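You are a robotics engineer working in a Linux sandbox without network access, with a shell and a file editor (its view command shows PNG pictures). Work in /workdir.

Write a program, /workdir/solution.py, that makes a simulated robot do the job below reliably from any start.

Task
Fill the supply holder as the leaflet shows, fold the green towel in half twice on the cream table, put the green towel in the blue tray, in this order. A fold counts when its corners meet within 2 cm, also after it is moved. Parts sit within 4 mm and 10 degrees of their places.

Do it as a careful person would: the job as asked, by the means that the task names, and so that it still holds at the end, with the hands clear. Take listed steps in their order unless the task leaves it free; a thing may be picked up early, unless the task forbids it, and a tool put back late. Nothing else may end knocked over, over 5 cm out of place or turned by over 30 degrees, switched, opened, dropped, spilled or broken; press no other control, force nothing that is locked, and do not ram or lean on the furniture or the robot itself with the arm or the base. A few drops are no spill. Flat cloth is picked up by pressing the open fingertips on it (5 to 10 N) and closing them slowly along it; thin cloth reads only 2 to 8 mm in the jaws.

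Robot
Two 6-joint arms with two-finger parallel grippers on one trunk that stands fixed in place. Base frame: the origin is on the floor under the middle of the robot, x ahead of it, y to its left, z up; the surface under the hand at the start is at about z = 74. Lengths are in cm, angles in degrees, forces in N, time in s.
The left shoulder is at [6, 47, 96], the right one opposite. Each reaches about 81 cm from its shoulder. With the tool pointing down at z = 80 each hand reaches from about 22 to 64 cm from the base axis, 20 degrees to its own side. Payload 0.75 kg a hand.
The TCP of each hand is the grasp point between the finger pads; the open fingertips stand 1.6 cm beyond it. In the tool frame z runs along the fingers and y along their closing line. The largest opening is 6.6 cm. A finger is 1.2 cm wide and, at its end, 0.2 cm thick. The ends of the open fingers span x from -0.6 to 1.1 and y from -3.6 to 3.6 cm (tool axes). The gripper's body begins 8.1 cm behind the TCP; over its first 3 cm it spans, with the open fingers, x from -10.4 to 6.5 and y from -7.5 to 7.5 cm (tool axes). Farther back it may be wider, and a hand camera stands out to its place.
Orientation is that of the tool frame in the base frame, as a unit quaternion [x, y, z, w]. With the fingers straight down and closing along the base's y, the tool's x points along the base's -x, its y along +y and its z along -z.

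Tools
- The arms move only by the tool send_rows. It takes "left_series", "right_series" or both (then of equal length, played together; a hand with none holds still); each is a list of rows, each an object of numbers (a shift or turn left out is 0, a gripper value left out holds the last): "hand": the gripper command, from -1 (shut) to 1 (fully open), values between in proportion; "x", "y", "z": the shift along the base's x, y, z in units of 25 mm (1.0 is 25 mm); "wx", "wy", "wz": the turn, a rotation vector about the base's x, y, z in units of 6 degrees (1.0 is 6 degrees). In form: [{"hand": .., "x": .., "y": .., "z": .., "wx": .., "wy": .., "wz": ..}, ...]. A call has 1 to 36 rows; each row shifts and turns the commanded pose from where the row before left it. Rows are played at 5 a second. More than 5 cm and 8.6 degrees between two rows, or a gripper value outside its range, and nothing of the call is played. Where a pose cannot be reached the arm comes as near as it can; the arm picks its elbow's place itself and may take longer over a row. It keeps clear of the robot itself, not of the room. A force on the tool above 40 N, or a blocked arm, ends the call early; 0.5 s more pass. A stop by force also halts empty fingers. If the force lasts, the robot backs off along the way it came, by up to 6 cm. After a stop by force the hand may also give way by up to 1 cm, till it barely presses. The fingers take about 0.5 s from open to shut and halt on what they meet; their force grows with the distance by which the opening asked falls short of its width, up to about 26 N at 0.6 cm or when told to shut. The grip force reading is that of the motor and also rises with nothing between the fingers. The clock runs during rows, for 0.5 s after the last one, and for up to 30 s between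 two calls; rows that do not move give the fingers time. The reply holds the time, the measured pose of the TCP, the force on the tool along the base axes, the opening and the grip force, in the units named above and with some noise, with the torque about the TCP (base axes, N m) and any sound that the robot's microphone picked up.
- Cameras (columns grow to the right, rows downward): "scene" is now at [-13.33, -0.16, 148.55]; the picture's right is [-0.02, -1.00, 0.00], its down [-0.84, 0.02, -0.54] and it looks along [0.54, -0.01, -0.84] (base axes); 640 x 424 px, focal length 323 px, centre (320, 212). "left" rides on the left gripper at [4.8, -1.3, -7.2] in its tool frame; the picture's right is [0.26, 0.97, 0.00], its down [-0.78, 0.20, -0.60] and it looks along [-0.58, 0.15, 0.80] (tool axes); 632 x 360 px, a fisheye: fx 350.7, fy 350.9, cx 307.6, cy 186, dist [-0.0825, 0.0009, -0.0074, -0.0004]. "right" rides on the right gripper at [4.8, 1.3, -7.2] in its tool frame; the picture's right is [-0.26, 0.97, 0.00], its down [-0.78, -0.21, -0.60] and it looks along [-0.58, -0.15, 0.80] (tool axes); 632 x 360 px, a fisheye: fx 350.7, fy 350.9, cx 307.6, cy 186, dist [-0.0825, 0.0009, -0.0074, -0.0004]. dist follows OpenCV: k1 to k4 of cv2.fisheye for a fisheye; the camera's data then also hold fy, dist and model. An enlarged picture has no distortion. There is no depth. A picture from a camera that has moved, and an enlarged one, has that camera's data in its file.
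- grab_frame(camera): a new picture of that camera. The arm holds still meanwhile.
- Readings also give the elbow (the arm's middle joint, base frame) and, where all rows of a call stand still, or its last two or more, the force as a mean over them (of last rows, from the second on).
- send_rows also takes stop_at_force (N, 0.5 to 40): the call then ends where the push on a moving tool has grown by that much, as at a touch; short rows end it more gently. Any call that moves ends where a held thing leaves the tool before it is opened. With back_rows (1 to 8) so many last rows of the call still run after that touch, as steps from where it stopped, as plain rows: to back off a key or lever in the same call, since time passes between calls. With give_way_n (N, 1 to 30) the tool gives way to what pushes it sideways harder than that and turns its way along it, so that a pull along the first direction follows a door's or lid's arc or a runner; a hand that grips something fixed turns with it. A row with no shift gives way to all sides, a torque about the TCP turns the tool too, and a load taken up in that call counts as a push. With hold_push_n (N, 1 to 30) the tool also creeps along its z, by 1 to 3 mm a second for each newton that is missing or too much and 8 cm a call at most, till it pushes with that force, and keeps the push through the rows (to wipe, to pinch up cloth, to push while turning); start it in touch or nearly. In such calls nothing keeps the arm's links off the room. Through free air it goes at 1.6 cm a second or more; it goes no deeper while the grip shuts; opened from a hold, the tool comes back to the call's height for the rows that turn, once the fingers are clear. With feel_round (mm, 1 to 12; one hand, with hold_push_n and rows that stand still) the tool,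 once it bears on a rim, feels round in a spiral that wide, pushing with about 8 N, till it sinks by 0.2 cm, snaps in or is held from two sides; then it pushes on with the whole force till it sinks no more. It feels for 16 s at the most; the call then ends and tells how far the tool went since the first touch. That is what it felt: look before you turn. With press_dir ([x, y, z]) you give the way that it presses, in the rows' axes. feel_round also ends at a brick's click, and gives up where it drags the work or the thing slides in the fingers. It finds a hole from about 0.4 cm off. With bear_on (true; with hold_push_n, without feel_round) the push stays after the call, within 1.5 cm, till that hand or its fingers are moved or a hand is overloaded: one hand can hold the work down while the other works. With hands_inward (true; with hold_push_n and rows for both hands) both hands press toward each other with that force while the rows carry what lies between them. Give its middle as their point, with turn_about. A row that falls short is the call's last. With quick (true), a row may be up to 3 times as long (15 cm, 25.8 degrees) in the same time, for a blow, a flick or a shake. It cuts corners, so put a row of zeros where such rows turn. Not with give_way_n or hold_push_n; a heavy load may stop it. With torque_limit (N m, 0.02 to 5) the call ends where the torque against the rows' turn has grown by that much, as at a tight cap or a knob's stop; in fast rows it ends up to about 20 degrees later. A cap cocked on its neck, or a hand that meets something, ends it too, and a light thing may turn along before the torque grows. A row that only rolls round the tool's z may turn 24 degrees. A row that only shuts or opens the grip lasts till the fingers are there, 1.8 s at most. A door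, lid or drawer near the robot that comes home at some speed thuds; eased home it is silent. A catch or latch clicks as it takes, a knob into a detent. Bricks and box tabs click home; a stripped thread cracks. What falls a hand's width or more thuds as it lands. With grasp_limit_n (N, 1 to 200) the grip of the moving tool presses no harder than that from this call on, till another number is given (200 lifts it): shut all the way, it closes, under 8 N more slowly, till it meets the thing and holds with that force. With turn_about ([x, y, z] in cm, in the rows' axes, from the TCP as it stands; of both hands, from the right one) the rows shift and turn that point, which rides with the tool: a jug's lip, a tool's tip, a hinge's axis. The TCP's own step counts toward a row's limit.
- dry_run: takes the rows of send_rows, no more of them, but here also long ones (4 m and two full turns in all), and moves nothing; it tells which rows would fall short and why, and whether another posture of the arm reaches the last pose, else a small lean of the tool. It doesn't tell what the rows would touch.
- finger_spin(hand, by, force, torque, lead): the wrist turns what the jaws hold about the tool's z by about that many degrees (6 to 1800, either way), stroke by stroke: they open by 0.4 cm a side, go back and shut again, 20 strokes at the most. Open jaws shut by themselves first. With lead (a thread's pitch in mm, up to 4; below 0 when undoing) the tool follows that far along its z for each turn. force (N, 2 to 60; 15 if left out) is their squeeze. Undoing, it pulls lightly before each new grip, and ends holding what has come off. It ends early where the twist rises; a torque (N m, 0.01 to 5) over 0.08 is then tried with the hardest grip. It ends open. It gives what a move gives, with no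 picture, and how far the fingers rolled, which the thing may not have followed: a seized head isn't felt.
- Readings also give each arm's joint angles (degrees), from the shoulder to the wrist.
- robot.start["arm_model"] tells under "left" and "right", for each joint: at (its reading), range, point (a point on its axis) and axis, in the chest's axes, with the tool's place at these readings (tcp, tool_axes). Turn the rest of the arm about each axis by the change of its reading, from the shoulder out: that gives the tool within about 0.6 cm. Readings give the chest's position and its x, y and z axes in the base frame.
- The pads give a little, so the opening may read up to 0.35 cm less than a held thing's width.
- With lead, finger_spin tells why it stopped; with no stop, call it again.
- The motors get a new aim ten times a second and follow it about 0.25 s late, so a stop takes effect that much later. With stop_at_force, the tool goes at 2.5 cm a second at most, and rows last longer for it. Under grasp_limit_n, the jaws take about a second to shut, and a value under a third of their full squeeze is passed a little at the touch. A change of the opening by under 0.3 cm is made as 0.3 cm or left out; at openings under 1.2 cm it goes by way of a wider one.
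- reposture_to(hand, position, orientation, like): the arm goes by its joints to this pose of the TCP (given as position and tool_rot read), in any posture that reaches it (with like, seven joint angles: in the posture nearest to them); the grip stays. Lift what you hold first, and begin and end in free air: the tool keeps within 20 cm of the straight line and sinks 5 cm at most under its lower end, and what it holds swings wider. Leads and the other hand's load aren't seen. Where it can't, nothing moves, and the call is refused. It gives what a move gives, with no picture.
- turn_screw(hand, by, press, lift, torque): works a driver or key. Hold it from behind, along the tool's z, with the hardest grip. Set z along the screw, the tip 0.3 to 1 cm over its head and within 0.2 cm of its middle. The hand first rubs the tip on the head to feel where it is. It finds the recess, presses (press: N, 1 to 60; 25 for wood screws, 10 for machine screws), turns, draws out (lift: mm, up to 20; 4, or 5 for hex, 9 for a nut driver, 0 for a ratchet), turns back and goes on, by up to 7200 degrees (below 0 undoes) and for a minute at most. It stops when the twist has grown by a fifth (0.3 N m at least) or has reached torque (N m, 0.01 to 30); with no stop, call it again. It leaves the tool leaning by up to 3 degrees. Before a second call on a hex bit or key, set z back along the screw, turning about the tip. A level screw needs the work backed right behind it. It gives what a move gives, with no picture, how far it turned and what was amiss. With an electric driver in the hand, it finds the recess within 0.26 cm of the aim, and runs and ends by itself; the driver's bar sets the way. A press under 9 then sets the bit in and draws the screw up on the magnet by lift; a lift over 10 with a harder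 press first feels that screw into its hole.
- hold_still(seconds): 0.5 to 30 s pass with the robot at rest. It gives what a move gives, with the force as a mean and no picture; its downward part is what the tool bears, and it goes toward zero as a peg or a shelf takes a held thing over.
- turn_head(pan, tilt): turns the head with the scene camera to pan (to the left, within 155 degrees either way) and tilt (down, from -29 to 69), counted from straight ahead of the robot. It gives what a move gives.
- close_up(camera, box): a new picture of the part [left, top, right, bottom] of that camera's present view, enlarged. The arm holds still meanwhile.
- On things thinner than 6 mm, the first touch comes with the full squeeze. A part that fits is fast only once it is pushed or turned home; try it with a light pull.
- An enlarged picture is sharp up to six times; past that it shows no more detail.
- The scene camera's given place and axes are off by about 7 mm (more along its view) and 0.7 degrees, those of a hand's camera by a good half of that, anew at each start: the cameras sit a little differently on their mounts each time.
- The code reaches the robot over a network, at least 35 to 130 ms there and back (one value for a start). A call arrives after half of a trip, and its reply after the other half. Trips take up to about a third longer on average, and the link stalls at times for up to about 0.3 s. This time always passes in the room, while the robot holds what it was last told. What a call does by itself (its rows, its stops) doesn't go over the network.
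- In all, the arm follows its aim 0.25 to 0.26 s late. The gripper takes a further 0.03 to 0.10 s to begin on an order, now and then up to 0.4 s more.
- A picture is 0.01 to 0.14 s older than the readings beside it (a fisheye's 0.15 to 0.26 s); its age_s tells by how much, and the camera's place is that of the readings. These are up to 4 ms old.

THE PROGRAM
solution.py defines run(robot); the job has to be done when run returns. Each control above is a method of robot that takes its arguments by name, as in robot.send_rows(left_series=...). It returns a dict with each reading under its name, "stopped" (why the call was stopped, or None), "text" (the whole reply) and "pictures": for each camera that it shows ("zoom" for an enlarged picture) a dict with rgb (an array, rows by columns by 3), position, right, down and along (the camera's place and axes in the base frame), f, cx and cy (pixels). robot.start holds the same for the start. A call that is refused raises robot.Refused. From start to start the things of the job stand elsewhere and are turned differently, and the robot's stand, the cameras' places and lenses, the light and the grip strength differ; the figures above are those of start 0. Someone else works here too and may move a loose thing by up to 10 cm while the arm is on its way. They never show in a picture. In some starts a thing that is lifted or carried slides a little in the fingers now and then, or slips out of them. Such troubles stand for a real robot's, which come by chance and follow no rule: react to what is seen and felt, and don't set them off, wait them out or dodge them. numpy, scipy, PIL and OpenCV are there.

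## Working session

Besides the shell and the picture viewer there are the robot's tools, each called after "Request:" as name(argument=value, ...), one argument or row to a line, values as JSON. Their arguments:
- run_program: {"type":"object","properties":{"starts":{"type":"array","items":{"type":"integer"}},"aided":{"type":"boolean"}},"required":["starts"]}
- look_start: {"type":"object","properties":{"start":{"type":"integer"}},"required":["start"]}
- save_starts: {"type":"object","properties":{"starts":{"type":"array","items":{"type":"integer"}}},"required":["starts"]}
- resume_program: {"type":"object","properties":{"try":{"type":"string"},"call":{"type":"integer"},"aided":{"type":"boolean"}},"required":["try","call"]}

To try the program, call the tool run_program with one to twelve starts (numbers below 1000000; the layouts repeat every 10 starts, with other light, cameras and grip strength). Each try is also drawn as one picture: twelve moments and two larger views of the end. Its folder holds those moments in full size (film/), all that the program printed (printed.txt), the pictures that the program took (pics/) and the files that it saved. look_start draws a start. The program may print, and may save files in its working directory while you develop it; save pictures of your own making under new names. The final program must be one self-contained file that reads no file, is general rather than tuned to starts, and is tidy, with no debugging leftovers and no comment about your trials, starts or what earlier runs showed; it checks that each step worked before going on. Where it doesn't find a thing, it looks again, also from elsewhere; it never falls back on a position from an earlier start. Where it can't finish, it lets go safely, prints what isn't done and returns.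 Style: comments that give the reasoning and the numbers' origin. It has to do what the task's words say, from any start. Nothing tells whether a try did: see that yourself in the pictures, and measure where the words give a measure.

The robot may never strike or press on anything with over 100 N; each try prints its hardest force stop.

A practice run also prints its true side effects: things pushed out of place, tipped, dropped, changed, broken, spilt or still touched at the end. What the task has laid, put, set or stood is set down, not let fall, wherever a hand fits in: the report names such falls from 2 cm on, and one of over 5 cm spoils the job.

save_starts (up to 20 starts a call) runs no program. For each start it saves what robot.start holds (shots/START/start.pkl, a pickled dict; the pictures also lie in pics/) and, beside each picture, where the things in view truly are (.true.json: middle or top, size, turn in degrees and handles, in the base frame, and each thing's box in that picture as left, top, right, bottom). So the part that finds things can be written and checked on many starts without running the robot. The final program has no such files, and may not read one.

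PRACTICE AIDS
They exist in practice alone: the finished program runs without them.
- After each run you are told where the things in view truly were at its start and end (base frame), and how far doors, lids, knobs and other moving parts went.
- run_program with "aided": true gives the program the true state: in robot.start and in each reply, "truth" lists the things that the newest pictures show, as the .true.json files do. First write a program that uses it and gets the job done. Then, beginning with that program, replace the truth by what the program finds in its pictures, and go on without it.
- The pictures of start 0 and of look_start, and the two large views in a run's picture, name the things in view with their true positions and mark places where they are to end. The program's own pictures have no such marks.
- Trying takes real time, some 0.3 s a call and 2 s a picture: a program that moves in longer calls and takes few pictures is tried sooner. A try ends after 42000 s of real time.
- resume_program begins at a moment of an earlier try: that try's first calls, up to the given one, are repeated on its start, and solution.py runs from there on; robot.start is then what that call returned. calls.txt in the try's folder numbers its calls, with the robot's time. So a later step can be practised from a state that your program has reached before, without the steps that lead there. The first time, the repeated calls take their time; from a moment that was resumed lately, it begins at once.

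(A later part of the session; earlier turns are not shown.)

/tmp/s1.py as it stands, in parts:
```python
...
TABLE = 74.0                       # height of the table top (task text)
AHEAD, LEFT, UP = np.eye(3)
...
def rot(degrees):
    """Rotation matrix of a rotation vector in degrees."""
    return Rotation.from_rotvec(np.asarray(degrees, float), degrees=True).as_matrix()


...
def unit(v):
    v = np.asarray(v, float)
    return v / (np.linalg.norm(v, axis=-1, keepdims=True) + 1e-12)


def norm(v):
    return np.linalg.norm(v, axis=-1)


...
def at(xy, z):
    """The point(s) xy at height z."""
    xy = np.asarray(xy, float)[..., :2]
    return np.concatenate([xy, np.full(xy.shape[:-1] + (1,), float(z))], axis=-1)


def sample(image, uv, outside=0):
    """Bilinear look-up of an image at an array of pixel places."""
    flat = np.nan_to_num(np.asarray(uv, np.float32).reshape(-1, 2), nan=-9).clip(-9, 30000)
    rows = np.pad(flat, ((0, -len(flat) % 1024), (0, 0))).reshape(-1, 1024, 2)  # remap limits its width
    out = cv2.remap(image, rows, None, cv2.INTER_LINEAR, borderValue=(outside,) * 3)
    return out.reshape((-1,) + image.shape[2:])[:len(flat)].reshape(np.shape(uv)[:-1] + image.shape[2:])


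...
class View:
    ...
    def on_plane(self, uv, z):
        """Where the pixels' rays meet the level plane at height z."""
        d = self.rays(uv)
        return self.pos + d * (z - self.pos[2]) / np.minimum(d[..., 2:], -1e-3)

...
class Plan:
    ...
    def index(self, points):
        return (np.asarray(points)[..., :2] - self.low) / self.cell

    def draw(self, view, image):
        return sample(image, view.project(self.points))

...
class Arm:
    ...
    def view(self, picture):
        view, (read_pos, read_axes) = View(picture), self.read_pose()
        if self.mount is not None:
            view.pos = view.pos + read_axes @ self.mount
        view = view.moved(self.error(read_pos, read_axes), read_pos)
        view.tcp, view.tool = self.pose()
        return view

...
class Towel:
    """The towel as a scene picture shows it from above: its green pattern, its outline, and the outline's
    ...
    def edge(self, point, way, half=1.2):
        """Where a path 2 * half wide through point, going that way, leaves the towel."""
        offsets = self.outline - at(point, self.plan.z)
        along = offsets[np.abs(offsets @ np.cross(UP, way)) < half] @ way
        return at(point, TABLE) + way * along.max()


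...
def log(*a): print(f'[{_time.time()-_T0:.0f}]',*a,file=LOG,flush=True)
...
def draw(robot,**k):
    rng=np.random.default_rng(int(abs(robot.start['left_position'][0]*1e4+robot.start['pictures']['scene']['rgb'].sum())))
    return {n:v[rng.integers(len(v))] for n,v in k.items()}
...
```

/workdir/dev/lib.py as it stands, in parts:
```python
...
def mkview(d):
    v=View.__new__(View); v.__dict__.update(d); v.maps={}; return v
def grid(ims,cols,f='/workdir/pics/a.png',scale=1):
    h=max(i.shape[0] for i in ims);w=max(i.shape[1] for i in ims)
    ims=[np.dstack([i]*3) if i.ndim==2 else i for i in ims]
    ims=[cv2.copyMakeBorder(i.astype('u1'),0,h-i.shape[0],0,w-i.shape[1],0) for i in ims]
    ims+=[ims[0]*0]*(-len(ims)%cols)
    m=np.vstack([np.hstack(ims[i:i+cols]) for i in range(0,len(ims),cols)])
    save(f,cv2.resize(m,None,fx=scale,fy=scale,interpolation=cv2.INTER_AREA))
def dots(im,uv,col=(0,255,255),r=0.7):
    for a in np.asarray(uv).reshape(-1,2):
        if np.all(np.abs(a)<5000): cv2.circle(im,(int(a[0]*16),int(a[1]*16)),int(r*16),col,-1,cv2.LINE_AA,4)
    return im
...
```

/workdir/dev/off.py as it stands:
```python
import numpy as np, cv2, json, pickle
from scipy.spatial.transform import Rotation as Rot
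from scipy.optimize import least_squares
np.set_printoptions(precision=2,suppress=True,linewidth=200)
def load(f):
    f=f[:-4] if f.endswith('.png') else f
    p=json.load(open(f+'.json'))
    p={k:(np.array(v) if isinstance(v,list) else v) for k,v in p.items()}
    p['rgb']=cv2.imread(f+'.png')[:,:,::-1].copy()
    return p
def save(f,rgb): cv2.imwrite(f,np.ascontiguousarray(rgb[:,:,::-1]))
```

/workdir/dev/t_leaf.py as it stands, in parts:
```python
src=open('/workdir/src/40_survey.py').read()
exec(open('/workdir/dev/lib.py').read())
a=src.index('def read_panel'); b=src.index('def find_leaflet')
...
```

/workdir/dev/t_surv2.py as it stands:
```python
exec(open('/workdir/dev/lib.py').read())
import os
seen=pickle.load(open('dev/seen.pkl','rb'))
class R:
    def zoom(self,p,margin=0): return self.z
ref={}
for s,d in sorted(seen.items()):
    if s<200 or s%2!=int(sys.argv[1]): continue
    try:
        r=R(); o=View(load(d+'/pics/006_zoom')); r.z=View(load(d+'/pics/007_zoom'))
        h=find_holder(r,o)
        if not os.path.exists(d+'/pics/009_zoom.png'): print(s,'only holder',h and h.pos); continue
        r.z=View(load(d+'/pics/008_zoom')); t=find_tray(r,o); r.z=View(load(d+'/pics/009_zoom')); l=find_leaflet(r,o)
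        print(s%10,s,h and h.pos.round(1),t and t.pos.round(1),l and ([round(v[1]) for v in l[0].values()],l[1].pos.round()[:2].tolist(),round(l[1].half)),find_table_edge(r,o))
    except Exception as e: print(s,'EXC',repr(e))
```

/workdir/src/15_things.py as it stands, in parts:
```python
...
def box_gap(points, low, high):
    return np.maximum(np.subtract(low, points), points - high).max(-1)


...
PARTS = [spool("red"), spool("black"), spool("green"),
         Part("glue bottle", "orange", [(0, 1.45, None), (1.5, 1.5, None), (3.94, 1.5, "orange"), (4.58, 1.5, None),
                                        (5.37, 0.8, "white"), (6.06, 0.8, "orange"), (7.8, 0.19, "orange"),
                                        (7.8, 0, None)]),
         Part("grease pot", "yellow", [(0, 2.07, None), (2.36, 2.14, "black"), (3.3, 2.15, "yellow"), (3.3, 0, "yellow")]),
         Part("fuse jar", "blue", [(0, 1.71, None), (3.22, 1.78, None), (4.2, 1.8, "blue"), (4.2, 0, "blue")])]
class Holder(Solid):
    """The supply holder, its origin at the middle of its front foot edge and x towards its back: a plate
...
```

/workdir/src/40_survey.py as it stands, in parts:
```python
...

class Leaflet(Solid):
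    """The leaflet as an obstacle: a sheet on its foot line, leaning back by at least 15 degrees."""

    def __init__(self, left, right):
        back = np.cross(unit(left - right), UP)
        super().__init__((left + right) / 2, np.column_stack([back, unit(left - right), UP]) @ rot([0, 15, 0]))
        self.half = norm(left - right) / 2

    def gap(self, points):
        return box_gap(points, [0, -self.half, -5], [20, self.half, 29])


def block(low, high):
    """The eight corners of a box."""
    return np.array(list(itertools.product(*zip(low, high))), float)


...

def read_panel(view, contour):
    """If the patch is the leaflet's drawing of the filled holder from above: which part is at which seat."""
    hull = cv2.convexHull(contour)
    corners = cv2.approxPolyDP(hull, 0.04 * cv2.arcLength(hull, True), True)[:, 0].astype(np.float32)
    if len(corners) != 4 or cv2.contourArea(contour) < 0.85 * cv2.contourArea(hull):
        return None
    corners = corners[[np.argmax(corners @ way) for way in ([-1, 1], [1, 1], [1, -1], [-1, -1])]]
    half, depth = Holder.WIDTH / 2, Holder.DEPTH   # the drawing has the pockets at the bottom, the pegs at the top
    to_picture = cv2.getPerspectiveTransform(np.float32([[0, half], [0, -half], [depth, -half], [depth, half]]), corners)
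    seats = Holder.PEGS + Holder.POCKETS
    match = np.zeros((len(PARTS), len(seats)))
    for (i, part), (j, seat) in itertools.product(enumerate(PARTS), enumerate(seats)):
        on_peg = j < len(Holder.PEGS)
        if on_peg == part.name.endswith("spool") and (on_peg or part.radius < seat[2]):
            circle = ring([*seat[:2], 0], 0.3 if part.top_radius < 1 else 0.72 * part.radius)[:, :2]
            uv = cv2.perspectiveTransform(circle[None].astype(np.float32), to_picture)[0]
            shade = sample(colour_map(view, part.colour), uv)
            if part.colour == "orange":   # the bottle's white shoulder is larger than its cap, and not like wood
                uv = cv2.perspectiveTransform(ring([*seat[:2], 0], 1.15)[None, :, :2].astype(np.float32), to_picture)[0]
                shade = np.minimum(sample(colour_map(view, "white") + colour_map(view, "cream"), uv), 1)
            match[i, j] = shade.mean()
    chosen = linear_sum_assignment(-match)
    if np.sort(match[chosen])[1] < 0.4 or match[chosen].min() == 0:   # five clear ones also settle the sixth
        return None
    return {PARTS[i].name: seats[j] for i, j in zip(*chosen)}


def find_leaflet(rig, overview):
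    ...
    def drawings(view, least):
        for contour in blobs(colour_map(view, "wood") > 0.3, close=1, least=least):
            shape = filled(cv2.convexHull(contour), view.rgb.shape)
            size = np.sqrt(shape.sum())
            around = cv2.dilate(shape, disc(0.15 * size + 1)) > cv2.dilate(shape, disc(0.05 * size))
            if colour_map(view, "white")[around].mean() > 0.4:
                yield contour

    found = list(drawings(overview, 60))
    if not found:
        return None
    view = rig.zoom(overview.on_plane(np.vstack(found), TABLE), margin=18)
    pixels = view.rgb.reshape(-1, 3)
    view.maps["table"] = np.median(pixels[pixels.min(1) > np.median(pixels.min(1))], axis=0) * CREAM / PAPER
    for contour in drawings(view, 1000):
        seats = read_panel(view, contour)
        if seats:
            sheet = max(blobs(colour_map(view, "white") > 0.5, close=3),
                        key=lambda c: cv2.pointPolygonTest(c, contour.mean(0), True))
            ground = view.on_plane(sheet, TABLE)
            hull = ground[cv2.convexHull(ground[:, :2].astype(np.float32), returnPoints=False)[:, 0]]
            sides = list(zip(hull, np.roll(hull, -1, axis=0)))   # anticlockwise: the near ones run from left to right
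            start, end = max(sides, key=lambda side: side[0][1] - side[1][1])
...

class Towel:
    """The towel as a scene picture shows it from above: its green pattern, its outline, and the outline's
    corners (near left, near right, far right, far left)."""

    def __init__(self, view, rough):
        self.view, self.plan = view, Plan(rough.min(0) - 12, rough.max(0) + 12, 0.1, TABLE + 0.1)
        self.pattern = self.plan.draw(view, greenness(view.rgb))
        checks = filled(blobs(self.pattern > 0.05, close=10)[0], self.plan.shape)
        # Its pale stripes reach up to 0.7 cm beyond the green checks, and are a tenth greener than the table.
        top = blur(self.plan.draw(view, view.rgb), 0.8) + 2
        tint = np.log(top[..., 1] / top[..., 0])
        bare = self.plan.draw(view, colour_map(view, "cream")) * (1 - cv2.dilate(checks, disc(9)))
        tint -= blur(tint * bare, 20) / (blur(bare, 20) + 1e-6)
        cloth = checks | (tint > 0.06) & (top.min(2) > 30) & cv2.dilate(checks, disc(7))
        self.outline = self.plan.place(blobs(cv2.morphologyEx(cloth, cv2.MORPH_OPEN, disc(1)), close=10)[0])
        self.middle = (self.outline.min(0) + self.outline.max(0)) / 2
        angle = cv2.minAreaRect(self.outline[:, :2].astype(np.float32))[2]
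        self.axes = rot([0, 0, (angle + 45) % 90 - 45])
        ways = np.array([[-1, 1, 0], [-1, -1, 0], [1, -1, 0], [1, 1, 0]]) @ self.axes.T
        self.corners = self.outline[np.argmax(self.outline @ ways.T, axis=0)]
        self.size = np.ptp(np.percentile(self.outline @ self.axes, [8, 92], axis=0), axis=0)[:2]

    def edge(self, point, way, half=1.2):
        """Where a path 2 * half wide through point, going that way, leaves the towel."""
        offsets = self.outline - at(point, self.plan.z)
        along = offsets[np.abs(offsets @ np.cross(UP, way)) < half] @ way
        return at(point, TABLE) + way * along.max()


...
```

```bash
cd /workdir && python3 - <<'E'
s=open('src/40_survey.py').read()
a=s.index('class Leaflet'); b=s.index('def block(')
s=s[:a]+'''class Leaflet(Solid):
    """The leaflet as an obstacle: a sheet of 43 by 29 cm that leans back by at least 15 degrees."""

    def __init__(self, left, right):
        """From the lower corners of its last drawing; its foot ends 1.7 cm before and beside the right one."""
        along = unit(left - right)
        back = np.cross(along, UP)
        super().__init__(at(right - 1.7 * (along + back), TABLE), np.column_stack([back, along, UP]) @ rot([0, 15, 0]))

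    def gap(self, points):
        return box_gap(points, [0, 0, -5], [20, 43, 29])


'''+s[b:]
a=s.index('def read_panel'); b=s.index('    half, depth = Holder.WIDTH')
s=s[:a]+'''def read_panel(view, contour):
    """If the patch is the leaflet's drawing of the filled holder from above: which part is at which seat,
    and the leaflet."""
    hull = cv2.convexHull(contour)
    corners = cv2.approxPolyDP(hull, 0.04 * cv2.arcLength(hull, True), True)[:, 0].astype(np.float32)
    if len(corners) != 4 or cv2.contourArea(corners) < 0.85 * cv2.contourArea(hull):
        return None
    corners = corners[[np.argmax(corners @ way) for way in ([-1, 1], [1, 1], [1, -1], [-1, -1])]]
'''+s[b:]
s=s.replace("    return {PARTS[i].name: seats[j] for i, j in zip(*chosen)}\n","    return {PARTS[i].name: seats[j] for i, j in zip(*chosen)}, Leaflet(*view.on_plane(corners[:2], TABLE + 2.3))\n")
a=s.index('    for contour in drawings(view, 1000):'); b=s.index('class Towel')
s=s[:a]+'''    return next(filter(None, (read_panel(view, contour) for contour in drawings(view, 1000))), None)


'''+s[b:]
open('src/40_survey.py','w').write(s)
E
sed -i 's/l\[1\].pos.round()\[:2\].tolist(),round(l\[1\].half))/l[1].world([0,21.5,0]).round()[:2].tolist())/' dev/t_surv2.py
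cat >> dev/t_surv2.py <<'E'
E
sed -i 's/    def zoom(self,p,margin=0): return self.z/    def zoom(self,p,margin=0):\n        self.p=np.array(p).reshape(-1,3); return self.z/; s/,find_table_edge(r,o))/,find_table_edge(r,o),r.p.min(0)[:2].round(),r.p.max(0)[:2].round())/' dev/t_surv2.py
(python3 dev/t_surv2.py 0 > /tmp/s0.txt &  python3 dev/t_surv2.py 1 > /tmp/s1.txt; wait); cat /tmp/s0.txt /tmp/s1.txt | sort | cut -d' ' -f1,2,9-
```

```text
0 200  73.2] ([7, 0, -7, 7, -7, 0], [67.0, 33.0]) 25.75 [68. 13.] [116.  64.]
0 210 44.9 -33.8  72.6] ([7, 0, -7, 7, -7, 0], [65.0, 32.0]) 24.25 [65. 12.] [111.  62.]
0 230   74.4] ([7, 0, -7, 7, -7, 0], [67.0, 32.0]) 25.25 [68. 12.] [116.  63.]
0 300  72.7] ([7, 0, -7, 7, -7, 0], [67.0, 32.0]) 25.5 [67. 13.] [116.  64.]
0 310 -33.7  74.1] ([7, 0, -7, 7, -7, 0], [67.0, 32.0]) 25.25 [67. 13.] [115.  64.]
1 201 -33.1  72.3] ([7, 0, -7, 7, -7, 0], [65.0, 34.0]) 24.25 [68. 15.] [110.  67.]
1 231  73. ] ([7, 0, -7, 7, -7, 0], [68.0, 34.0]) 25.25 [70. 15.] [116.  68.]
1 301 -34.4  74.5] ([7, 0, -7, 7, -7, 0], [68.0, 33.0]) 25.0 [70. 14.] [115.  67.]
1 311  72.1] ([7, 0, -7, 7, -7, 0], [65.0, 32.0]) 24.5 [68. 13.] [111.  65.]
2 202  74.2] ([7, 0, -7, 7, -7, 0], [74.0, 37.0]) 31.75 [74. 18.] [126.  71.]
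2 212  73.4] ([7, 0, -7, 7, -7, 0], [73.0, 36.0]) 31.5 [74. 17.] [125.  70.]
2 222  72.6] ([7, 0, -7, 7, -7, 0], [70.0, 35.0]) 29.75 [71. 16.] [120.  67.]
2 232  74.4] ([7, 0, -7, 7, -7, 0], [72.0, 38.0]) 30.25 [73. 19.] [124.  72.]
2 302  73. ] ([7, 0, -7, 7, -7, 0], [70.0, 37.0]) 29.0 [70. 18.] [119.  69.]
3 203  74. ] ([7, 0, -7, 7, -7, 0], [68.0, 22.0]) 25.25 [72.  2.] [113.  54.]
3 223  72.7] ([7, 0, -7, 7, -7, 0], [65.0, 22.0]) 23.5 [69.  2.] [108.  52.]
3 233  72.9] ([7, 0, -7, 7, -7, 0], [66.0, 22.0]) 25.0 [70.  2.] [110.  53.]
3 303 -33.5  73.3] ([7, 0, -7, 7, -7, 0], [66.0, 21.0]) 24.75 [70.  2.] [111.  52.]
3 313 -33.7  73.9] ([7, 0, -7, 7, -7, 0], [67.0, 21.0]) 25.25 [72.  2.] [111.  53.]
308 only
4 204  72.6] ([7, 0, -7, 7, -7, 0], [68.0, 22.0]) 24.0 [71.  3.] [113.  53.]
4 214  72.3] ([7, 0, -7, 7, -7, 0], [67.0, 22.0]) 24.75 [72.  3.] [111.  52.]
4 244  72.2] ([7, 0, -7, 7, -7, 0], [70.0, 23.0]) 26.0 [74.  3.] [117.  53.]
4 304   73.5] ([7, 0, -7, 7, -7, 0], [70.0, 20.0]) 26.75 [74.  0.] [116.  50.]
4 314  73.6] ([7, 0, -7, 7, -7, 0], [70.0, 20.0]) 25.25 [74. -0.] [117.  50.]
5 205 -33.1  74.3] ([7, 0, -7, 7, -7, 0], [74.0, 38.0]) 26.25 [77. 19.] [125.  75.]
5 215  72.2] ([7, 0, -7, 7, -7, 0], [72.0, 36.0]) 25.0 [75. 17.] [120.  71.]
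5 235  73. ] ([7, 0, -7, 7, -7, 0], [71.0, 37.0]) 25.25 [75. 18.] [119.  72.]
5 305 -33.7  72.7] ([7, 0, -7, 7, -7, 0], [71.0, 36.0]) 25.25 [74. 17.] [117.  70.]
5 315  74. ] ([7, 0, -7, 7, -7, 0], [73.0, 38.0]) 25.75 [76. 19.] [123.  75.]
6 206  74.8] None 22.0 [67.  4.] [109.  56.]
6 216 -33.7  72.8] ([7, 0, -7, 7, -7, 0], [62.0, 23.0]) 21.75 [65.  3.] [105.  53.]
6 246  74.7] ([7, 0, -7, 7, -7, 0], [65.0, 23.0]) 23.5 [68.  3.] [111.  56.]
6 306 -33.6  73.6] ([7, 0, -7, 7, -7, 0], [62.0, 23.0]) 21.25 [66.  3.] [105.  54.]
7 207 -32.   72.2] ([7, 0, -7, 7, -7, 0], [78.0, 24.0]) 35.0 [79.  4.] [131.  52.]
7 217  73.3] ([7, 0, -7, 7, -7, 0], [77.0, 22.0]) 34.5 [79.  2.] [128.  50.]
7 237  72. ] ([7, 0, -7, 7, -7, 0], [79.0, 23.0]) 35.5 [80.  3.] [131.  51.]
7 307 -33.6  74.6] ([7, 0, -7, 7, -7, 0], [80.0, 22.0]) 35.5 [81.  2.] [133.  51.]
7 317 56.9 -32.2  72.9] ([7, 0, -7, 7, -7, 0], [81.0, 23.0]) 36.25 [82.  4.] [135.  52.]
8 208  74.1] ([7, 0, -7, 7, -7, 0], [66.0, 30.0]) 25.5 [71. 11.] [110.  65.]
8 218  73.2] ([7, 0, -7, 7, -7, 0], [64.0, 33.0]) 24.25 [69. 14.] [107.  68.]
8 238 -34.3  73.4] ([7, 0, -7, 7, -7, 0], [65.0, 31.0]) 25.25 [70. 12.] [109.  65.]
8 318  72.2] ([7, 0, -7, 7, -7, 0], [63.0, 33.0]) 24.0 [68. 13.] [105.  67.]
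9 209  73.8] ([7, 0, -7, 7, -7, 0], [71.0, 26.0]) 25.5 [75.  7.] [118.  58.]
9 219 -32.9  73.1] ([7, 0, -7, 7, -7, 0], [72.0, 27.0]) 24.75 [75.  8.] [120.  60.]
9 249 -34.9  73.9] ([7, 0, -7, 7, -7, 0], [74.0, 25.0]) 26.5 [77.  5.] [122.  57.]
9 309   73.1] ([7, 0, -7, 7, -7, 0], [72.0, 24.0]) 26.25 [76.  5.] [119.  55.]
9 319  73.6] ([7, 0, -7, 7, -7, 0], [70.0, 27.0]) 24.75 [74.  8.] [117.  60.]
```

```bash
cd /workdir; cat dev/t3.py; sed -n 1,32p runs/078_start305/log.txt | cut -c1-330
```

```text
import glob,re,sys
# one line per run: strip | tail | pack | end
for n in sys.argv[1:]:
  for d in sorted(glob.glob(f'runs/{n}_*')):
    try: L=open(d+'/log.txt').read().split('\n')
    except: continue
    g=lambda p,k=0:([l for l in L if p in l] or [''])[k]
    def C(l):
        m=re.search(r'\+(\[\[.*\]\]) max (\S+) top (\S+)',l); return (eval(m.group(1)),m.group(2),m.group(3)) if m else None
    f=lambda c:' '.join('%4.1f'%v for v in c)
    out=[d[5:8],d[-3:],re.sub(r".*VAR |[{}' ]",'',g('VAR'))]
    s=C(g('SEEN folded once',-1))
    if s: out.append('dxR %4.1f L %s'%(s[0][1][0]-s[0][0][0],f(s[0][2][:2])))
    s=C(g('dragged'))
    if s: out.append('tail %s turn %4s'%(f(s[0][2][:2]),g('  turn').split()[2]))
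    s=C(g('SEEN folded twice',-1))
    if s: out.append('| %s, %s, %s =%s'%(f(s[0][0][:2]),f(s[0][1]),f(s[0][2][:2]),s[1]))
    s=C(g('SNAP END',-1))
    if s: out.append('| %s, %s, %s =%s'%(f(s[0][0]),f(s[0][1]),f(s[0][2][:2]),s[1]))
    out+=[re.sub(r'.*(SETBACK|TROUBLE)',r'\1',l)[:60] for l in L if 'SETBACK' in l or 'TROUBLE' in l]
    print(' '.join(out))
[0] VAR {'mode': 'T5', 'roll': 25}
[45] mount left 1 None
[55] mount left 2 [ 0.11  0.08 -0.08]
[62]   new towel 0.0
[64] sight left 0.99 [ 2.98 -2.05 -0.21 -0.31 -0.09 -0.09]
[85] SEEN flat [28.73 40.32] [ 35.5  19.9  36.7 -20.2  64.5 -20.3  63.   19.7] [35.8, 20.4, 74.1]+[[1.2, -40.1, 0.0], [28.9, -40.3, 0.0], [27.7, -0.2, 0.0]] max 49.6 top 74.2
[99] mount right 1 None
[105] mount right 2 [-0.78 -0.01  0.5 ]
[111]   new towel 0.0
[113] sight right 0.99 [-0.01  0.94 -0.28 -0.52 -0.51  0.32]
[126]   new towel 0.0
[126] sight right 0.98 [ 0.04  0.01 -0.01 -0.04 -0.02 -0.05]
[139]   new towel 0.0
[140] sight right 0.99 [-0.07 -0.03 -0.03 -0.04 -0.05 -0.03]
[156]   new towel 0.0
[156] sight left 0.98 [0.23 0.33 0.06 0.51 0.35 0.14]
[162]   new towel 0.0
[163] sight right 0.97 [ 0.07 -0.16  0.01  0.25 -0.47 -0.02]
[208]   level [(array([49.9 , 16.19, 74.27]), array([ -0.59,  -0.35, -87.86]), [-7.6, 4.8, 15.3], [0.15, -0.02, -0.04]), (array([ 50.69, -17.04,  74.3 ]), array([ 0.09, -0.1 , 91.77]), [-6.6, -5.1, 16.9], [-0.15, 0.12, 0.0])]
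[317]   shut [(array([50.29, 15.93, 74.29]), 0.63, array([ -0.47,  -1.11, -87.93])), (array([ 50.9 , -16.77,  74.32]), 0.42, array([ 0.09, -0.99, 91.93]))]
[319] PINCH [ 3.6 -1.5  3.1 -1.7]
[387]   carried [(array([-0.67,  0.24, -0.93]), 0.21), (array([-0.  ,  0.15, -0.58]), 0.21)] None
[407]   carried [(array([-0.04, -0.12, -0.11]), 0.21), (array([-0.2 ,  0.05, -0.14]), 0.21)] None
[440] SEEN folded once [15.35 40.71] [ 35.2  23.3  34.  -19.2  47.4 -19.1  48.   20.4] [35.4, 23.6, 74.1]+[[-2.2, -39.7, 0.1], [-1.1, -42.4, 0.0], [-1.2, -2.4, 0.0]] max 42.4 top 75.9
[613] SEEN folded once [15.02 40.46] [ 35.2  23.2  34.7 -19.1  48.6 -18.1  47.8  20.7] [35.4, 23.6, 74.1]+[[-1.4, -39.8, 0.1], [-0.6, -42.2, 0.1], [-1.2, -2.6, 0.0]] max 42.2 top 75.6
[625]   new towel 0.0
[658]   level [(array([ 40.58, -16.21,  74.31]), array([ 1.51, -0.31,  0.85]), [-1.5, -1.0, 16.7], [-0.36, 0.28, -0.13])]
[658]   SW level w 5.99 tilt 1.5 in 5.57 out -0.42 F 1.0 16.7 T 0.36
[660] REC level 0 5.99 [35.4, 23.6, 74.1]+[[-1.0, -39.7, 0.0], [-0.1, -41.9, 0.1], [-1.2, -2.6, 0.0]] max 41.9 top 75.5
[709]   shut [(array([ 41.4 , -12.99,  74.33]), 0.47, array([10.04, -1.5 ,  0.51]))]
[709]   SW end w 0.47 tilt 10.0 in 6.01 out 5.55 F 3.7 15.7 T 0.06
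[712] REC shut 1 0.47 [34.8, 23.0, 74.1]+[[1.4, -38.7, 1.8], [4.0, -39.5, 0.3], [-0.8, -2.3, 0.0]] max 39.7 top 77.1
```

```bash
cd /workdir && cat > dev/t_f1.py <<'E'
import glob,re,sys,numpy as np
np.set_printoptions(precision=1,suppress=True,linewidth=220,floatmode='fixed',sign=' ')
def nums(s): return [float(x) for x in re.findall(r'-?\d+\.?\d*',s)]
for n in sys.argv[1:]:
  for d in sorted(glob.glob(f'runs/{n}_*')):
    try: L=open(d+'/log.txt').read().split('\n')
    except: continue
    g=lambda p,k=0:([l for l in L if p in l] or [''])[k]
    if not g('PINCH') or not g('SEEN folded once'): continue
    def C(l):
        m=re.search(r'(\[[^\[\]]*\])\+(\[\[.*\]\]) max (\S+) top (\S+)',l); c=np.array(eval(m.group(1))); return np.vstack([c,c+eval(m.group(2))])
    flat=C(g('SEEN flat')); once=C(g('SEEN folded once'))
    seen=np.array(nums(g('SEEN flat').split('] [')[1])).reshape(4,2)
    lv=nums(g('  level').split('level')[1]); sh=nums(g('  shut').split('shut')[1])
    p=np.array(nums(g('PINCH').split('PINCH')[1]))
    print(d[5:8],d[-3:],'pinch',p,'sum',np.array([p[0]-p[1],p[2]-p[3]]),'drift',np.array([sh[0]-lv[0],sh[7]-lv[12]]),'w',sh[3],sh[10],'lvl-mid',np.array([lv[0]-seen[[0,3],0].mean(),lv[12]-seen[[1,2],0].mean()]),'closings',sum('closing' in l for l in L[:L.index(g('PINCH'))]),'L',(once[3]-once[0])[:2],'R',(once[2]-once[1])[:2],'x',round(flat[:,0].mean()))
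E
python3 dev/t_f1.py 073 074 075 076 077 078
```

```text
073 230 pinch [ 2.4 -2.3  2.7 -1.9] sum [ 4.7  4.6] drift [ 0.1  0.2] w 0.27 0.27 lvl-mid [ 0.4 -0.1] closings 0 L [ 0.2 -1.4] R [ 0.6 -1.4] x 42
073 232 pinch [ 3.2 -1.5  3.7 -0.9] sum [ 4.7  4.6] drift [ 0.4  0.3] w 0.3 0.25 lvl-mid [ 1.2  0.2] closings 0 L [-0.1 -1.3] R [ 0.2 -1.4] x 51
073 233 pinch [ 3.0 -1.8  2.9 -2.0] sum [ 4.8  4.9] drift [ 0.4  0.3] w 0.27 0.29 lvl-mid [ 0.7 -0.1] closings 0 L [ 0.5 -1.3] R [ 0.4 -1.2] x 46
073 235 pinch [ 2.7 -1.9  2.9 -1.7] sum [ 4.6  4.6] drift [ 0.3  0.3] w 0.35 0.38 lvl-mid [ 0.4  0.1] closings 0 L [ 0.0 -1.5] R [ 1.1 -1.4] x 50
073 237 pinch [ 3.3 -1.7  4.1 -0.8] sum [ 5.0  4.9] drift [ 0.5  0.5] w 0.24 0.27 lvl-mid [ 0.7  0.6] closings 0 L [ 0.0 -1.4] R [ 0.2 -1.3] x 52
073 238 pinch [ 3.0 -1.9  3.7 -1.1] sum [ 4.9  4.8] drift [ 0.1  0.3] w 0.25 0.28 lvl-mid [ 1.2  0.2] closings 0 L [ 0.4 -1.4] R [ 0.7 -1.4] x 48
073 244 pinch [ 2.9 -1.9  3.3 -1.5] sum [ 4.8  4.8] drift [ 0.5  0.2] w 0.22 0.48 lvl-mid [ 0.5  0.3] closings 0 L [ 0.0 -1.5] R [ 0.8 -1.4] x 47
073 246 pinch [ 2.7 -1.9  3.2 -1.5] sum [ 4.6  4.7] drift [ 0.2  0.3] w 0.5 0.54 lvl-mid [ 0.1  0.7] closings 0 L [ 0.1 -1.6] R [ 1.1 -1.5] x 44
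074 300 pinch [ 2.6 -2.2  2.7 -1.9] sum [ 4.8  4.6] drift [ 0.4  0.1] w 0.36 0.34 lvl-mid [ 0.3 -0.2] closings 0 L [ 0.3 -1.3] R [ 0.5 -1.3] x 42
074 301 pinch [ 3.0 -1.9  3.4 -1.6] sum [ 4.9  5.0] drift [ 0.4  0.3] w 0.26 0.34 lvl-mid [ 0.5  0.2] closings 0 L [ 0.2 -1.5] R [ 0.5 -1.4] x 50
074 302 pinch [ 3.0 -1.9  4.0 -0.9] sum [ 4.9  4.9] drift [ 0.9  0.8] w 0.23 0.2 lvl-mid [ 0.7  0.1] closings 1 L [ 0.1 -1.4] R [ 0.3 -1.3] x 51
074 303 pinch [ 2.9 -2.1  3.4 -1.3] sum [ 5.0  4.7] drift [ 0.5  0.5] w 0.33 0.24 lvl-mid [ 0.5  0.0] closings 0 L [ 0.2 -1.6] R [ 0.7 -1.4] x 46
074 304 pinch [ 2.8 -1.9  3.1 -1.6] sum [ 4.7  4.7] drift [ 0.3  0.2] w 0.4 0.33 lvl-mid [ 0.4  0.4] closings 0 L [ 0.4 -1.4] R [ 0.5 -1.4] x 47
074 305 pinch [ 2.8 -1.8  2.9 -1.7] sum [ 4.6  4.6] drift [ 0.4  0.3] w 0.34 0.29 lvl-mid [ 0.4  0.2] closings 0 L [ 0.1 -1.4] R [ 0.6 -1.4] x 50
074 306 pinch [ 2.4 -2.1  2.9 -2.0] sum [ 4.5  4.9] drift [ 0.2  0.1] w 0.48 0.38 lvl-mid [ 0.1  0.2] closings 0 L [ 0.2 -1.3] R [ 0.6 -1.3] x 44
074 307 pinch [ 2.6 -2.2  3.4 -1.2] sum [ 4.8  4.6] drift [ 0.1  0.3] w 0.28 0.25 lvl-mid [ 0.6  0.3] closings 0 L [-0.1 -1.3] R [ 0.4 -1.3] x 52
075 310 pinch [ 3.1 -1.7  3.1 -1.8] sum [ 4.8  4.9] drift [ 0.3  0.1] w 0.29 0.35 lvl-mid [ 0.8  0.3] closings 0 L [ 0.1 -1.4] R [ 0.6 -1.4] x 42
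075 311 pinch [ 3.2 -1.6  2.8 -1.9] sum [ 4.8  4.7] drift [ 0.5  0.2] w 0.27 0.27 lvl-mid [ 0.6  0.1] closings 0 L [ 0.1 -1.3] R [ 0.5 -1.3] x 50
075 313 pinch [ 3.3 -1.6  3.2 -1.4] sum [ 4.9  4.6] drift [ 0.6  0.5] w 0.29 0.23 lvl-mid [ 0.7 -0.1] closings 0 L [ 0.8 -1.5] R [ 0.8 -1.4] x 46
075 314 pinch [ 3.3 -1.9  3.8 -1.3] sum [ 5.2  5.1] drift [ 0.8  0.7] w 0.23 0.22 lvl-mid [ 0.4  0.4] closings 1 L [ 0.1 -1.5] R [ 1.2 -1.5] x 47
075 315 pinch [ 2.6 -2.0  3.0 -1.7] sum [ 4.6  4.7] drift [ 0.3  0.1] w 0.22 0.22 lvl-mid [ 0.4  0.2] closings 0 L [ 0.3 -1.4] R [ 0.7 -1.4] x 50
075 317 pinch [ 4.0 -1.0  4.9 -0.1] sum [ 5.0  5.0] drift [ 1.3  1.1] w 0.22 0.22 lvl-mid [ 0.5  0.7] closings 1 L [-0.2 -1.2] R [ 0.3 -1.3] x 52
075 318 pinch [ 2.6 -2.1  3.2 -1.6] sum [ 4.7  4.8] drift [ 0.2  0.3] w 0.46 0.35 lvl-mid [ 0.9 -0.1] closings 0 L [ 0.2 -1.4] R [ 0.5 -1.3] x 48
075 319 pinch [ 2.7 -2.1  3.8 -0.9] sum [ 4.8  4.7] drift [ 0.4  0.5] w 0.26 0.21 lvl-mid [ 0.6  0.2] closings 0 L [ 0.4 -1.4] R [ 0.9 -1.4] x 44
076 235 pinch [ 2.9 -1.8  3.3 -1.5] sum [ 4.7  4.8] drift [ 0.4  0.2] w 0.29 0.29 lvl-mid [ 0.4  0.6] closings 0 L [ 0.1 -1.5] R [ 0.5 -1.3] x 50
076 303 pinch [ 2.9 -2.0  3.6 -1.3] sum [ 4.9  4.9] drift [ 0.6  0.3] w 0.33 0.21 lvl-mid [ 0.4  0.5] closings 0 L [ 0.1 -1.6] R [ 0.5 -1.3] x 46
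076 307 pinch [ 3.5 -1.4  4.5 -0.5] sum [ 4.9  5.0] drift [ 1.0  0.9] w 0.22 0.2 lvl-mid [ 0.6  0.7] closings 1 L [ 0.2 -1.3] R [ 0.1 -1.3] x 52
076 310 pinch [ 3.1 -1.7  3.0 -1.8] sum [ 4.8  4.8] drift [ 0.3  0.1] w 0.38 0.29 lvl-mid [ 0.8  0.3] closings 0 L [ 0.2 -1.5] R [ 0.6 -1.4] x 42
076 311 pinch [ 3.3 -1.4  3.1 -1.6] sum [ 4.7  4.7] drift [ 0.5  0.2] w 0.27 0.37 lvl-mid [ 0.8  0.5] closings 0 L [ 0.2 -1.6] R [ 0.8 -1.4] x 50
076 313 pinch [ 2.8 -2.1  3.3 -1.3] sum [ 4.9  4.6] drift [ 0.4  0.6] w 0.2 0.2 lvl-mid [ 0.4 -0.1] closings 0 L [ 0.4 -1.4] R [ 0.2 -1.2] x 46
076 314 pinch [ 3.6 -1.0  4.2 -3.1] sum [ 4.6  7.3] drift [ 0.8  0.9] w 0.23 0.23 lvl-mid [ 0.5  0.5] closings 1 L [-0.1 -2.4] R [ 2.0 -2.0] x 47
076 319 pinch [ 3.2 -1.9  4.2 -0.5] sum [ 5.1  4.7] drift [ 0.7  1.0] w 0.21 0.21 lvl-mid [ 0.6  0.2] closings 1 L [ 0.4 -1.6] R [ 0.4 -1.2] x 44
077 235 pinch [ 2.6 -2.2  3.6 -1.3] sum [ 4.8  4.9] drift [ 0.2  0.2] w 0.29 0.26 lvl-mid [ 0.5  0.6] closings 0 L [ 0.2 -1.5] R [ 0.3 -1.2] x 50
077 302 pinch [ 2.8 -2.1  3.2 -1.4] sum [ 4.9  4.6] drift [ 0.3  0.2] w 0.66 0.27 lvl-mid [ 0.7  0.1] closings 0 L [-0.7 -1.7] R [ 0.4 -1.6] x 51
077 307 pinch [ 3.2 -1.9  3.9 -1.0] sum [ 5.1  4.9] drift [ 0.3  0.3] w 0.22 0.22 lvl-mid [ 0.9  0.6] closings 0 L [ 0.0 -1.6] R [ 0.4 -1.4] x 52
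077 310 pinch [ 2.5 -2.2  3.0 -1.5] sum [ 4.7  4.5] drift [ 0.2  0.3] w 0.26 0.26 lvl-mid [ 0.4  0.2] closings 0 L [ 0.0 -1.7] R [ 0.7 -1.4] x 42
077 311 pinch [ 2.9 -1.8  3.2 -1.5] sum [ 4.7  4.7] drift [ 0.4  0.2] w 0.41 0.36 lvl-mid [ 0.5  0.5] closings 0 L [ 0.1 -1.5] R [ 0.7 -1.3] x 50
077 313 pinch [ 2.7 -2.1  3.1 -1.5] sum [ 4.8  4.6] drift [ 0.3  0.5] w 0.2 0.2 lvl-mid [ 0.5 -0.2] closings 0 L [ 0.3 -1.4] R [ 0.4 -1.3] x 46
077 314 pinch [ 3.3 -1.8  4.3 -0.7] sum [ 5.1  5.0] drift [ 0.6  1.0] w 0.23 0.23 lvl-mid [ 0.5  0.5] closings 1 L [ 0.2 -1.6] R [ 0.4 -1.4] x 47
077 319 pinch [ 2.8 -2.0  3.7 -1.3] sum [ 4.8  5.0] drift [ 0.2  0.2] w 0.29 0.36 lvl-mid [ 0.7  0.2] closings 0 L [ 0.2 -1.5] R [ 0.4 -1.3] x 44
078 300 pinch [ 2.7 -2.4  3.6 -1.4] sum [ 5.1  5.0] drift [ 0.6  0.8] w 0.2 0.22 lvl-mid [ 0.3 -0.1] closings 1 L [ 0.6 -1.4] R [ 0.3 -1.4] x 42
078 301 pinch [ 2.9 -2.0  3.8 -0.9] sum [ 4.9  4.7] drift [ 0.6  0.5] w 0.22 0.22 lvl-mid [ 0.3  0.4] closings 0 L [ 0.4 -1.6] R [ 0.4 -1.1] x 50
078 302 pinch [ 2.9 -1.9  3.3 -1.4] sum [ 4.8  4.7] drift [ 0.5  0.0] w 0.23 0.35 lvl-mid [ 1.0  0.4] closings 0 L [ 0.1 -1.3] R [ 0.4 -1.3] x 51
078 303 pinch [ 3.5 -1.5  4.0 -1.1] sum [ 5.0  5.1] drift [ 0.9  0.8] w 0.24 0.21 lvl-mid [ 0.8  0.3] closings 1 L [ 0.7 -1.7] R [ 0.5 -1.5] x 46
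078 304 pinch [ 2.6 -2.0  3.4 -1.5] sum [ 4.6  4.9] drift [ 0.2  0.3] w 0.42 0.33 lvl-mid [ 0.5  0.4] closings 0 L [ 0.4 -1.4] R [ 0.4 -1.3] x 47
078 305 pinch [ 3.6 -1.5  3.1 -1.7] sum [ 5.1  4.8] drift [ 0.4  0.2] w 0.63 0.42 lvl-mid [ 0.6  0.1] closings 0 L [-1.2 -2.4] R [ 1.1 -2.7] x 50
078 306 pinch [ 3.0 -1.5  2.8 -2.1] sum [ 4.5  4.9] drift [ 0.3  0.1] w 0.45 0.45 lvl-mid [ 0.4  0.2] closings 0 L [ 0.5 -1.4] R [ 0.9 -1.3] x 44
078 307 pinch [ 3.1 -1.7  3.7 -1.1] sum [ 4.8  4.8] drift [ 0.5  0.3] w 0.25 0.25 lvl-mid [ 0.7  0.5] closings 0 L [ 0.0 -1.3] R [ 0.1 -1.4] x 52
078 309 pinch [ 3.0 -1.8  2.9 -1.8] sum [ 4.8  4.7] drift [ 0.4  0.1] w 0.22 0.22 lvl-mid [ 1.2 -0.2] closings 0 L [ 0.7 -1.5] R [ 1.4 -1.4] x 44
078 311 pinch [ 3.4 -1.4  3.1 -1.7] sum [ 4.8  4.8] drift [ 0.5  0.1] w 0.39 0.27 lvl-mid [ 0.8  0.5] closings 0 L [ 0.3 -1.3] R [ 1.0 -1.3] x 50
078 314 pinch [ 2.9 -1.5  3.1 -3.5] sum [ 4.4  6.6] drift [ 0.2  0.2] w 0.23 0.23 lvl-mid [ 0.6  0.3] closings 0 L [ 0.4 -2.3] R [ 2.4 -2.1] x 47
```

```bash
cd /workdir && cat > dev/t_mid.py <<'E'
exec(open('/workdir/dev/lib.py').read())
ims=[]
for d in sorted(glob.glob('runs/078_*'))+sorted(glob.glob('runs/075_*')):
    try: S=pickle.load(open(d+'/scn.pkl','rb'))
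    except: continue
    s=[s for s in S if s['name']=='flat'][0]; v=mkview(s['view'])
    t=Towel(v,s['corners'])
    ends=(t.corners[0]+t.corners[3])/2,(t.corners[1]+t.corners[2])/2; along=unit(ends[0]-ends[1]); ahead=np.cross(along,UP)
    out=[]
    for e,sg in zip(ends,(1,-1)):
        p=e-sg*3*along
        m=(t.edge(p,ahead)+t.edge(p,-ahead))/2
        # pattern profile across
        xs=np.arange(-16,16,0.05); prof=np.mean([sample(t.pattern,t.plan.index(p+k*along+xs[:,None]*ahead)) for k in np.arange(-1.5,1.6,0.1)],0)
        sh=np.arange(-30,31); sc=[np.corrcoef(np.roll(prof,-k)[220:421],np.roll(prof,-k)[220:421][::-1])[0,1] for k in sh]
        out+=[(m-p)@ahead, sh[np.argmax(sc)]*0.05,max(sc)]
    print(d[5:],np.array(out))
    im=t.plan.draw(v,v.rgb); 
    for e,sg in zip(ends,(1,-1)): dots(im,t.plan.index(e-sg*3*along),(255,0,0),3)
    ims.append(np.rot90(im.transpose(1,0,2),2)[100:-100,100:-100])
grid(ims[:12],4,scale=0.7)
E
python3 dev/t_mid.py
```

```text
078_start300 [ 0.19  0.6   0.99 -0.14  0.5   0.99]
078_start301 [ 0.26  0.7   0.99 -0.16  0.5   0.99]
078_start302 [ 0.27  0.7   0.99 -0.06  0.6   0.99]
078_start303 [ 0.19  0.65  0.99 -0.12  0.5   0.98]
078_start304 [ 0.24  0.65  0.99 -0.1   0.55  0.99]
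078_start305 [ 0.27 -1.05  0.98 -0.07  0.55  0.99]
078_start306 [0.06 0.4  0.99 0.01 0.6  0.99]
078_start307 [ 0.08  0.5   0.99 -0.18  0.45  0.99]
078_start309 [ 0.22  0.65  0.99 -0.12  0.5   0.99]
078_start311 [ 0.25  0.65  0.99 -0.14  0.5   0.99]
078_start314 [ 0.19  0.6   0.99 -0.11  0.5   0.99]
```

View /workdir/pics/a.png

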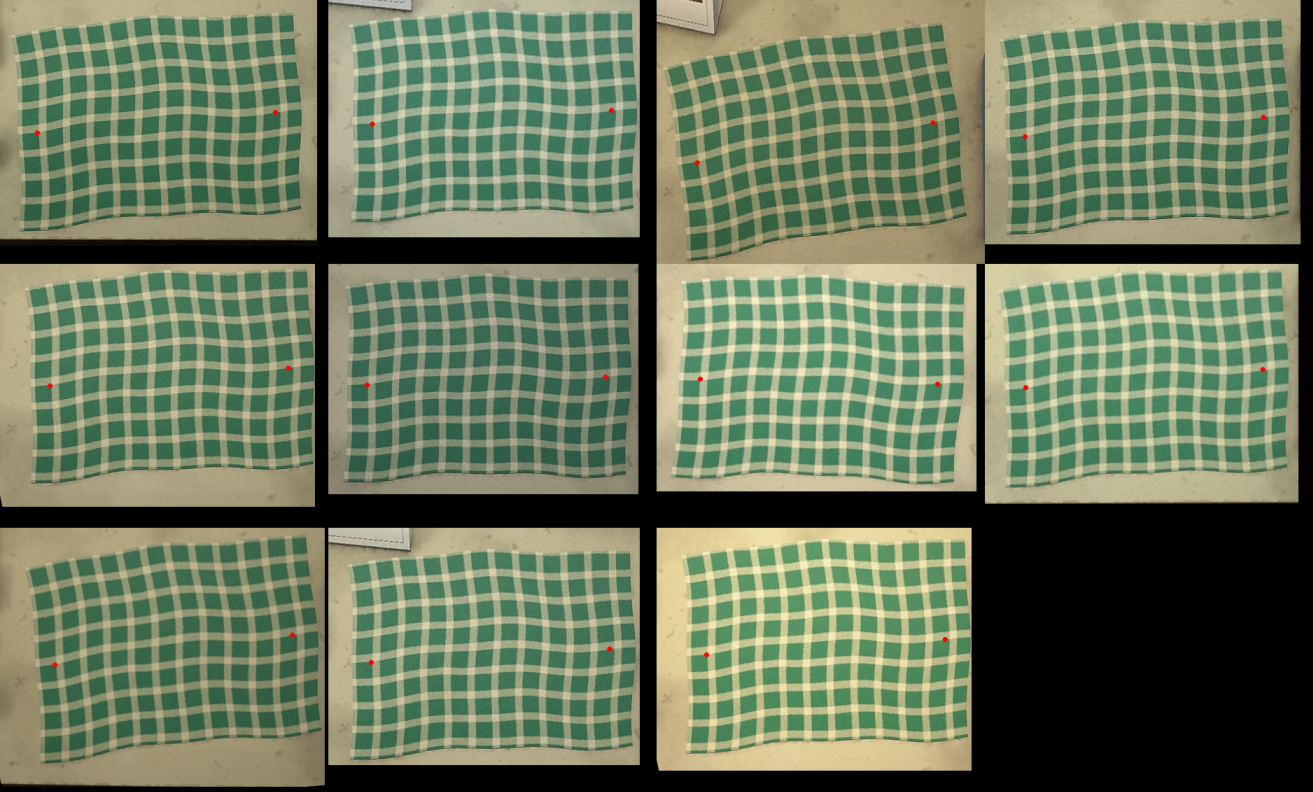

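```bash
cd /workdir && cat > dev/t_land.py <<'E'
import glob,re,sys,numpy as np
np.set_printoptions(precision=2,suppress=True,linewidth=220,floatmode='fixed',sign=' ')
def nums(s): return [float(x) for x in re.findall(r'-?\d+\.?\d*',s)]
A=[]
for n in sys.argv[1:]:
  for d in sorted(glob.glob(f'runs/{n}_*')):
    try: L=open(d+'/log.txt').read().split('\n')
    except: continue
    g=lambda p,k=0:([l for l in L if p in l] or [''])[k]
    if not g('PINCH') or not g('SEEN folded once'): continue
    seen=np.array(nums(g('SEEN flat').split('] [')[1])).reshape(4,2)
    e=seen[[0,3]].mean(0),seen[[1,2]].mean(0); al=(e[0]-e[1])/np.linalg.norm(e[0]-e[1]); ah=np.array([al[1],-al[0]])
    lv=np.array(nums(g('  level').split('level')[1]))
    sw=[nums(l.split('SW level')[1]) for l in L if 'SW level' in l]
    A.append([int(d[-3:]),e[0][0],(lv[0:2]-e[0]+3*al)@ah,(lv[12:14]-e[1]-3*al)@ah,(lv[0:2]-e[0]+3*al)@al,(lv[12:14]-e[1]-3*al)@al,sw[0][3] if sw else np.nan,sw[1][3] if len(sw)>1 else np.nan])
A=np.array(A); A=A[np.argsort(A[:,0]%10*1000+A[:,0])]; print(A); print(np.nanmean(A,0),np.nanstd(A,0))
E
python3 dev/t_land.py 074 075 076 077 078
```

```text
[[300.00  39.90  -0.02   0.08  -0.30   0.11  -0.47  -0.80]
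 [300.00  39.90   0.04   0.15  -0.25   0.12  -0.45  -0.35]
 [310.00  39.95   0.10   0.52  -0.23   0.57  -0.36  -0.54]
 [310.00  39.95   0.50   0.58  -0.52   0.55  -0.44  -0.65]
 [310.00  39.95   0.46   0.63  -0.57   0.44  -0.39  -0.52]
 [301.00  49.00   0.27   0.36  -0.22   0.20  -0.44  -0.73]
 [301.00  49.00   0.12   0.54  -0.26   0.46  -0.35  -0.58]
 [311.00  47.45   0.28   0.70  -0.24   0.47  -0.46  -0.52]
 [311.00  47.45   0.65   0.70  -0.54   0.39  -0.43  -0.57]
 [311.00  47.45   0.56   0.73  -0.49   0.59  -0.45  -0.45]
 [311.00  47.45   0.38   0.32  -0.33   0.36  -0.48  -0.72]
 [302.00  46.50   0.10   0.64  -0.33   0.31  -0.35  -0.61]
 [302.00  46.50   0.40   0.94  -0.41   0.23  -0.38  -0.12]
 [302.00  46.50   0.13   0.66  -0.28   0.47  -0.42  -0.49]
 [303.00  43.40   0.13   0.78  -0.47   0.61  -0.57  -0.50]
 [303.00  43.40   0.24   0.30  -0.35   0.27  -0.47  -0.66]
 [303.00  43.40   0.47   0.53  -0.58   0.34  -0.40  -0.45]
 [313.00  44.10   0.15   0.23  -0.23   0.22  -0.30  -0.61]
 [313.00  44.05   0.37   0.24  -0.52   0.32  -0.41  -0.70]
 [313.00  44.10   0.16   0.12  -0.24   0.20  -0.46  -0.58]
 [304.00  46.80   0.21   0.67  -0.38   0.54  -0.31  -0.29]
 [304.00  46.80   0.15   0.65  -0.29   0.44  -0.50  -0.65]
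 [314.00  46.25   0.28   0.73  -0.23   0.38  -0.31  -0.50]
 [314.00  46.25   0.31   0.72  -0.22   0.45  -0.39  -0.52]
 [314.00  46.15   0.21   0.63  -0.26   0.42  -0.54  -0.49]
 [314.00  46.10   0.34   0.52  -0.39   0.35  -0.44  -0.32]
 [235.00  49.30   0.38   0.70  -0.27   0.59  -0.45  -0.75]
 [235.00  49.30   0.32   0.67  -0.24   0.51  -0.57  -0.57]
 [305.00  49.25   0.53   0.20  -0.63   0.21  -0.42  -0.59]
 [305.00  49.25   0.31   0.31  -0.22   0.21  -0.50  -0.73]
 [315.00  50.30   0.23   0.32  -0.30   0.10  -0.51  -0.63]
 [306.00  43.20   0.19   0.17  -0.23   0.14  -0.40  -0.73]
 [306.00  43.35   0.53   0.13  -0.52   0.39  -0.37  -0.58]
 [307.00  51.65   0.41   0.80  -0.37   0.61  -0.49  -0.63]
 [307.00  51.65   0.33   0.96  -0.25   0.52  -0.59  -0.46]
 [307.00  51.70   0.62   0.85  -0.68   0.38  -0.56  -1.07]
 [307.00  51.50   0.38   0.59  -0.26   0.31  -0.57  -0.68]
 [317.00  52.30   0.24   0.95  -0.21   0.57  -0.53  -0.56]
 [318.00  42.70   0.22   0.62  -0.28   0.43  -0.31  -0.47]
 [309.00  42.90   0.70   0.22  -0.91   0.26  -0.45  -0.38]
 [319.00  41.00   0.27   0.80  -0.04   0.51  -0.38  -0.49]
 [319.00  41.00   0.16   0.74  -0.16   0.36  -0.55  -0.66]
 [319.00  41.00   0.07   0.76  -0.21   0.35  -0.29  -0.46]]
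[305.35  45.79   0.30   0.55  -0.35   0.38  -0.44  -0.57] [ 16.49   3.67   0.17   0.25   0.16   0.15   0.08   0.15]
```

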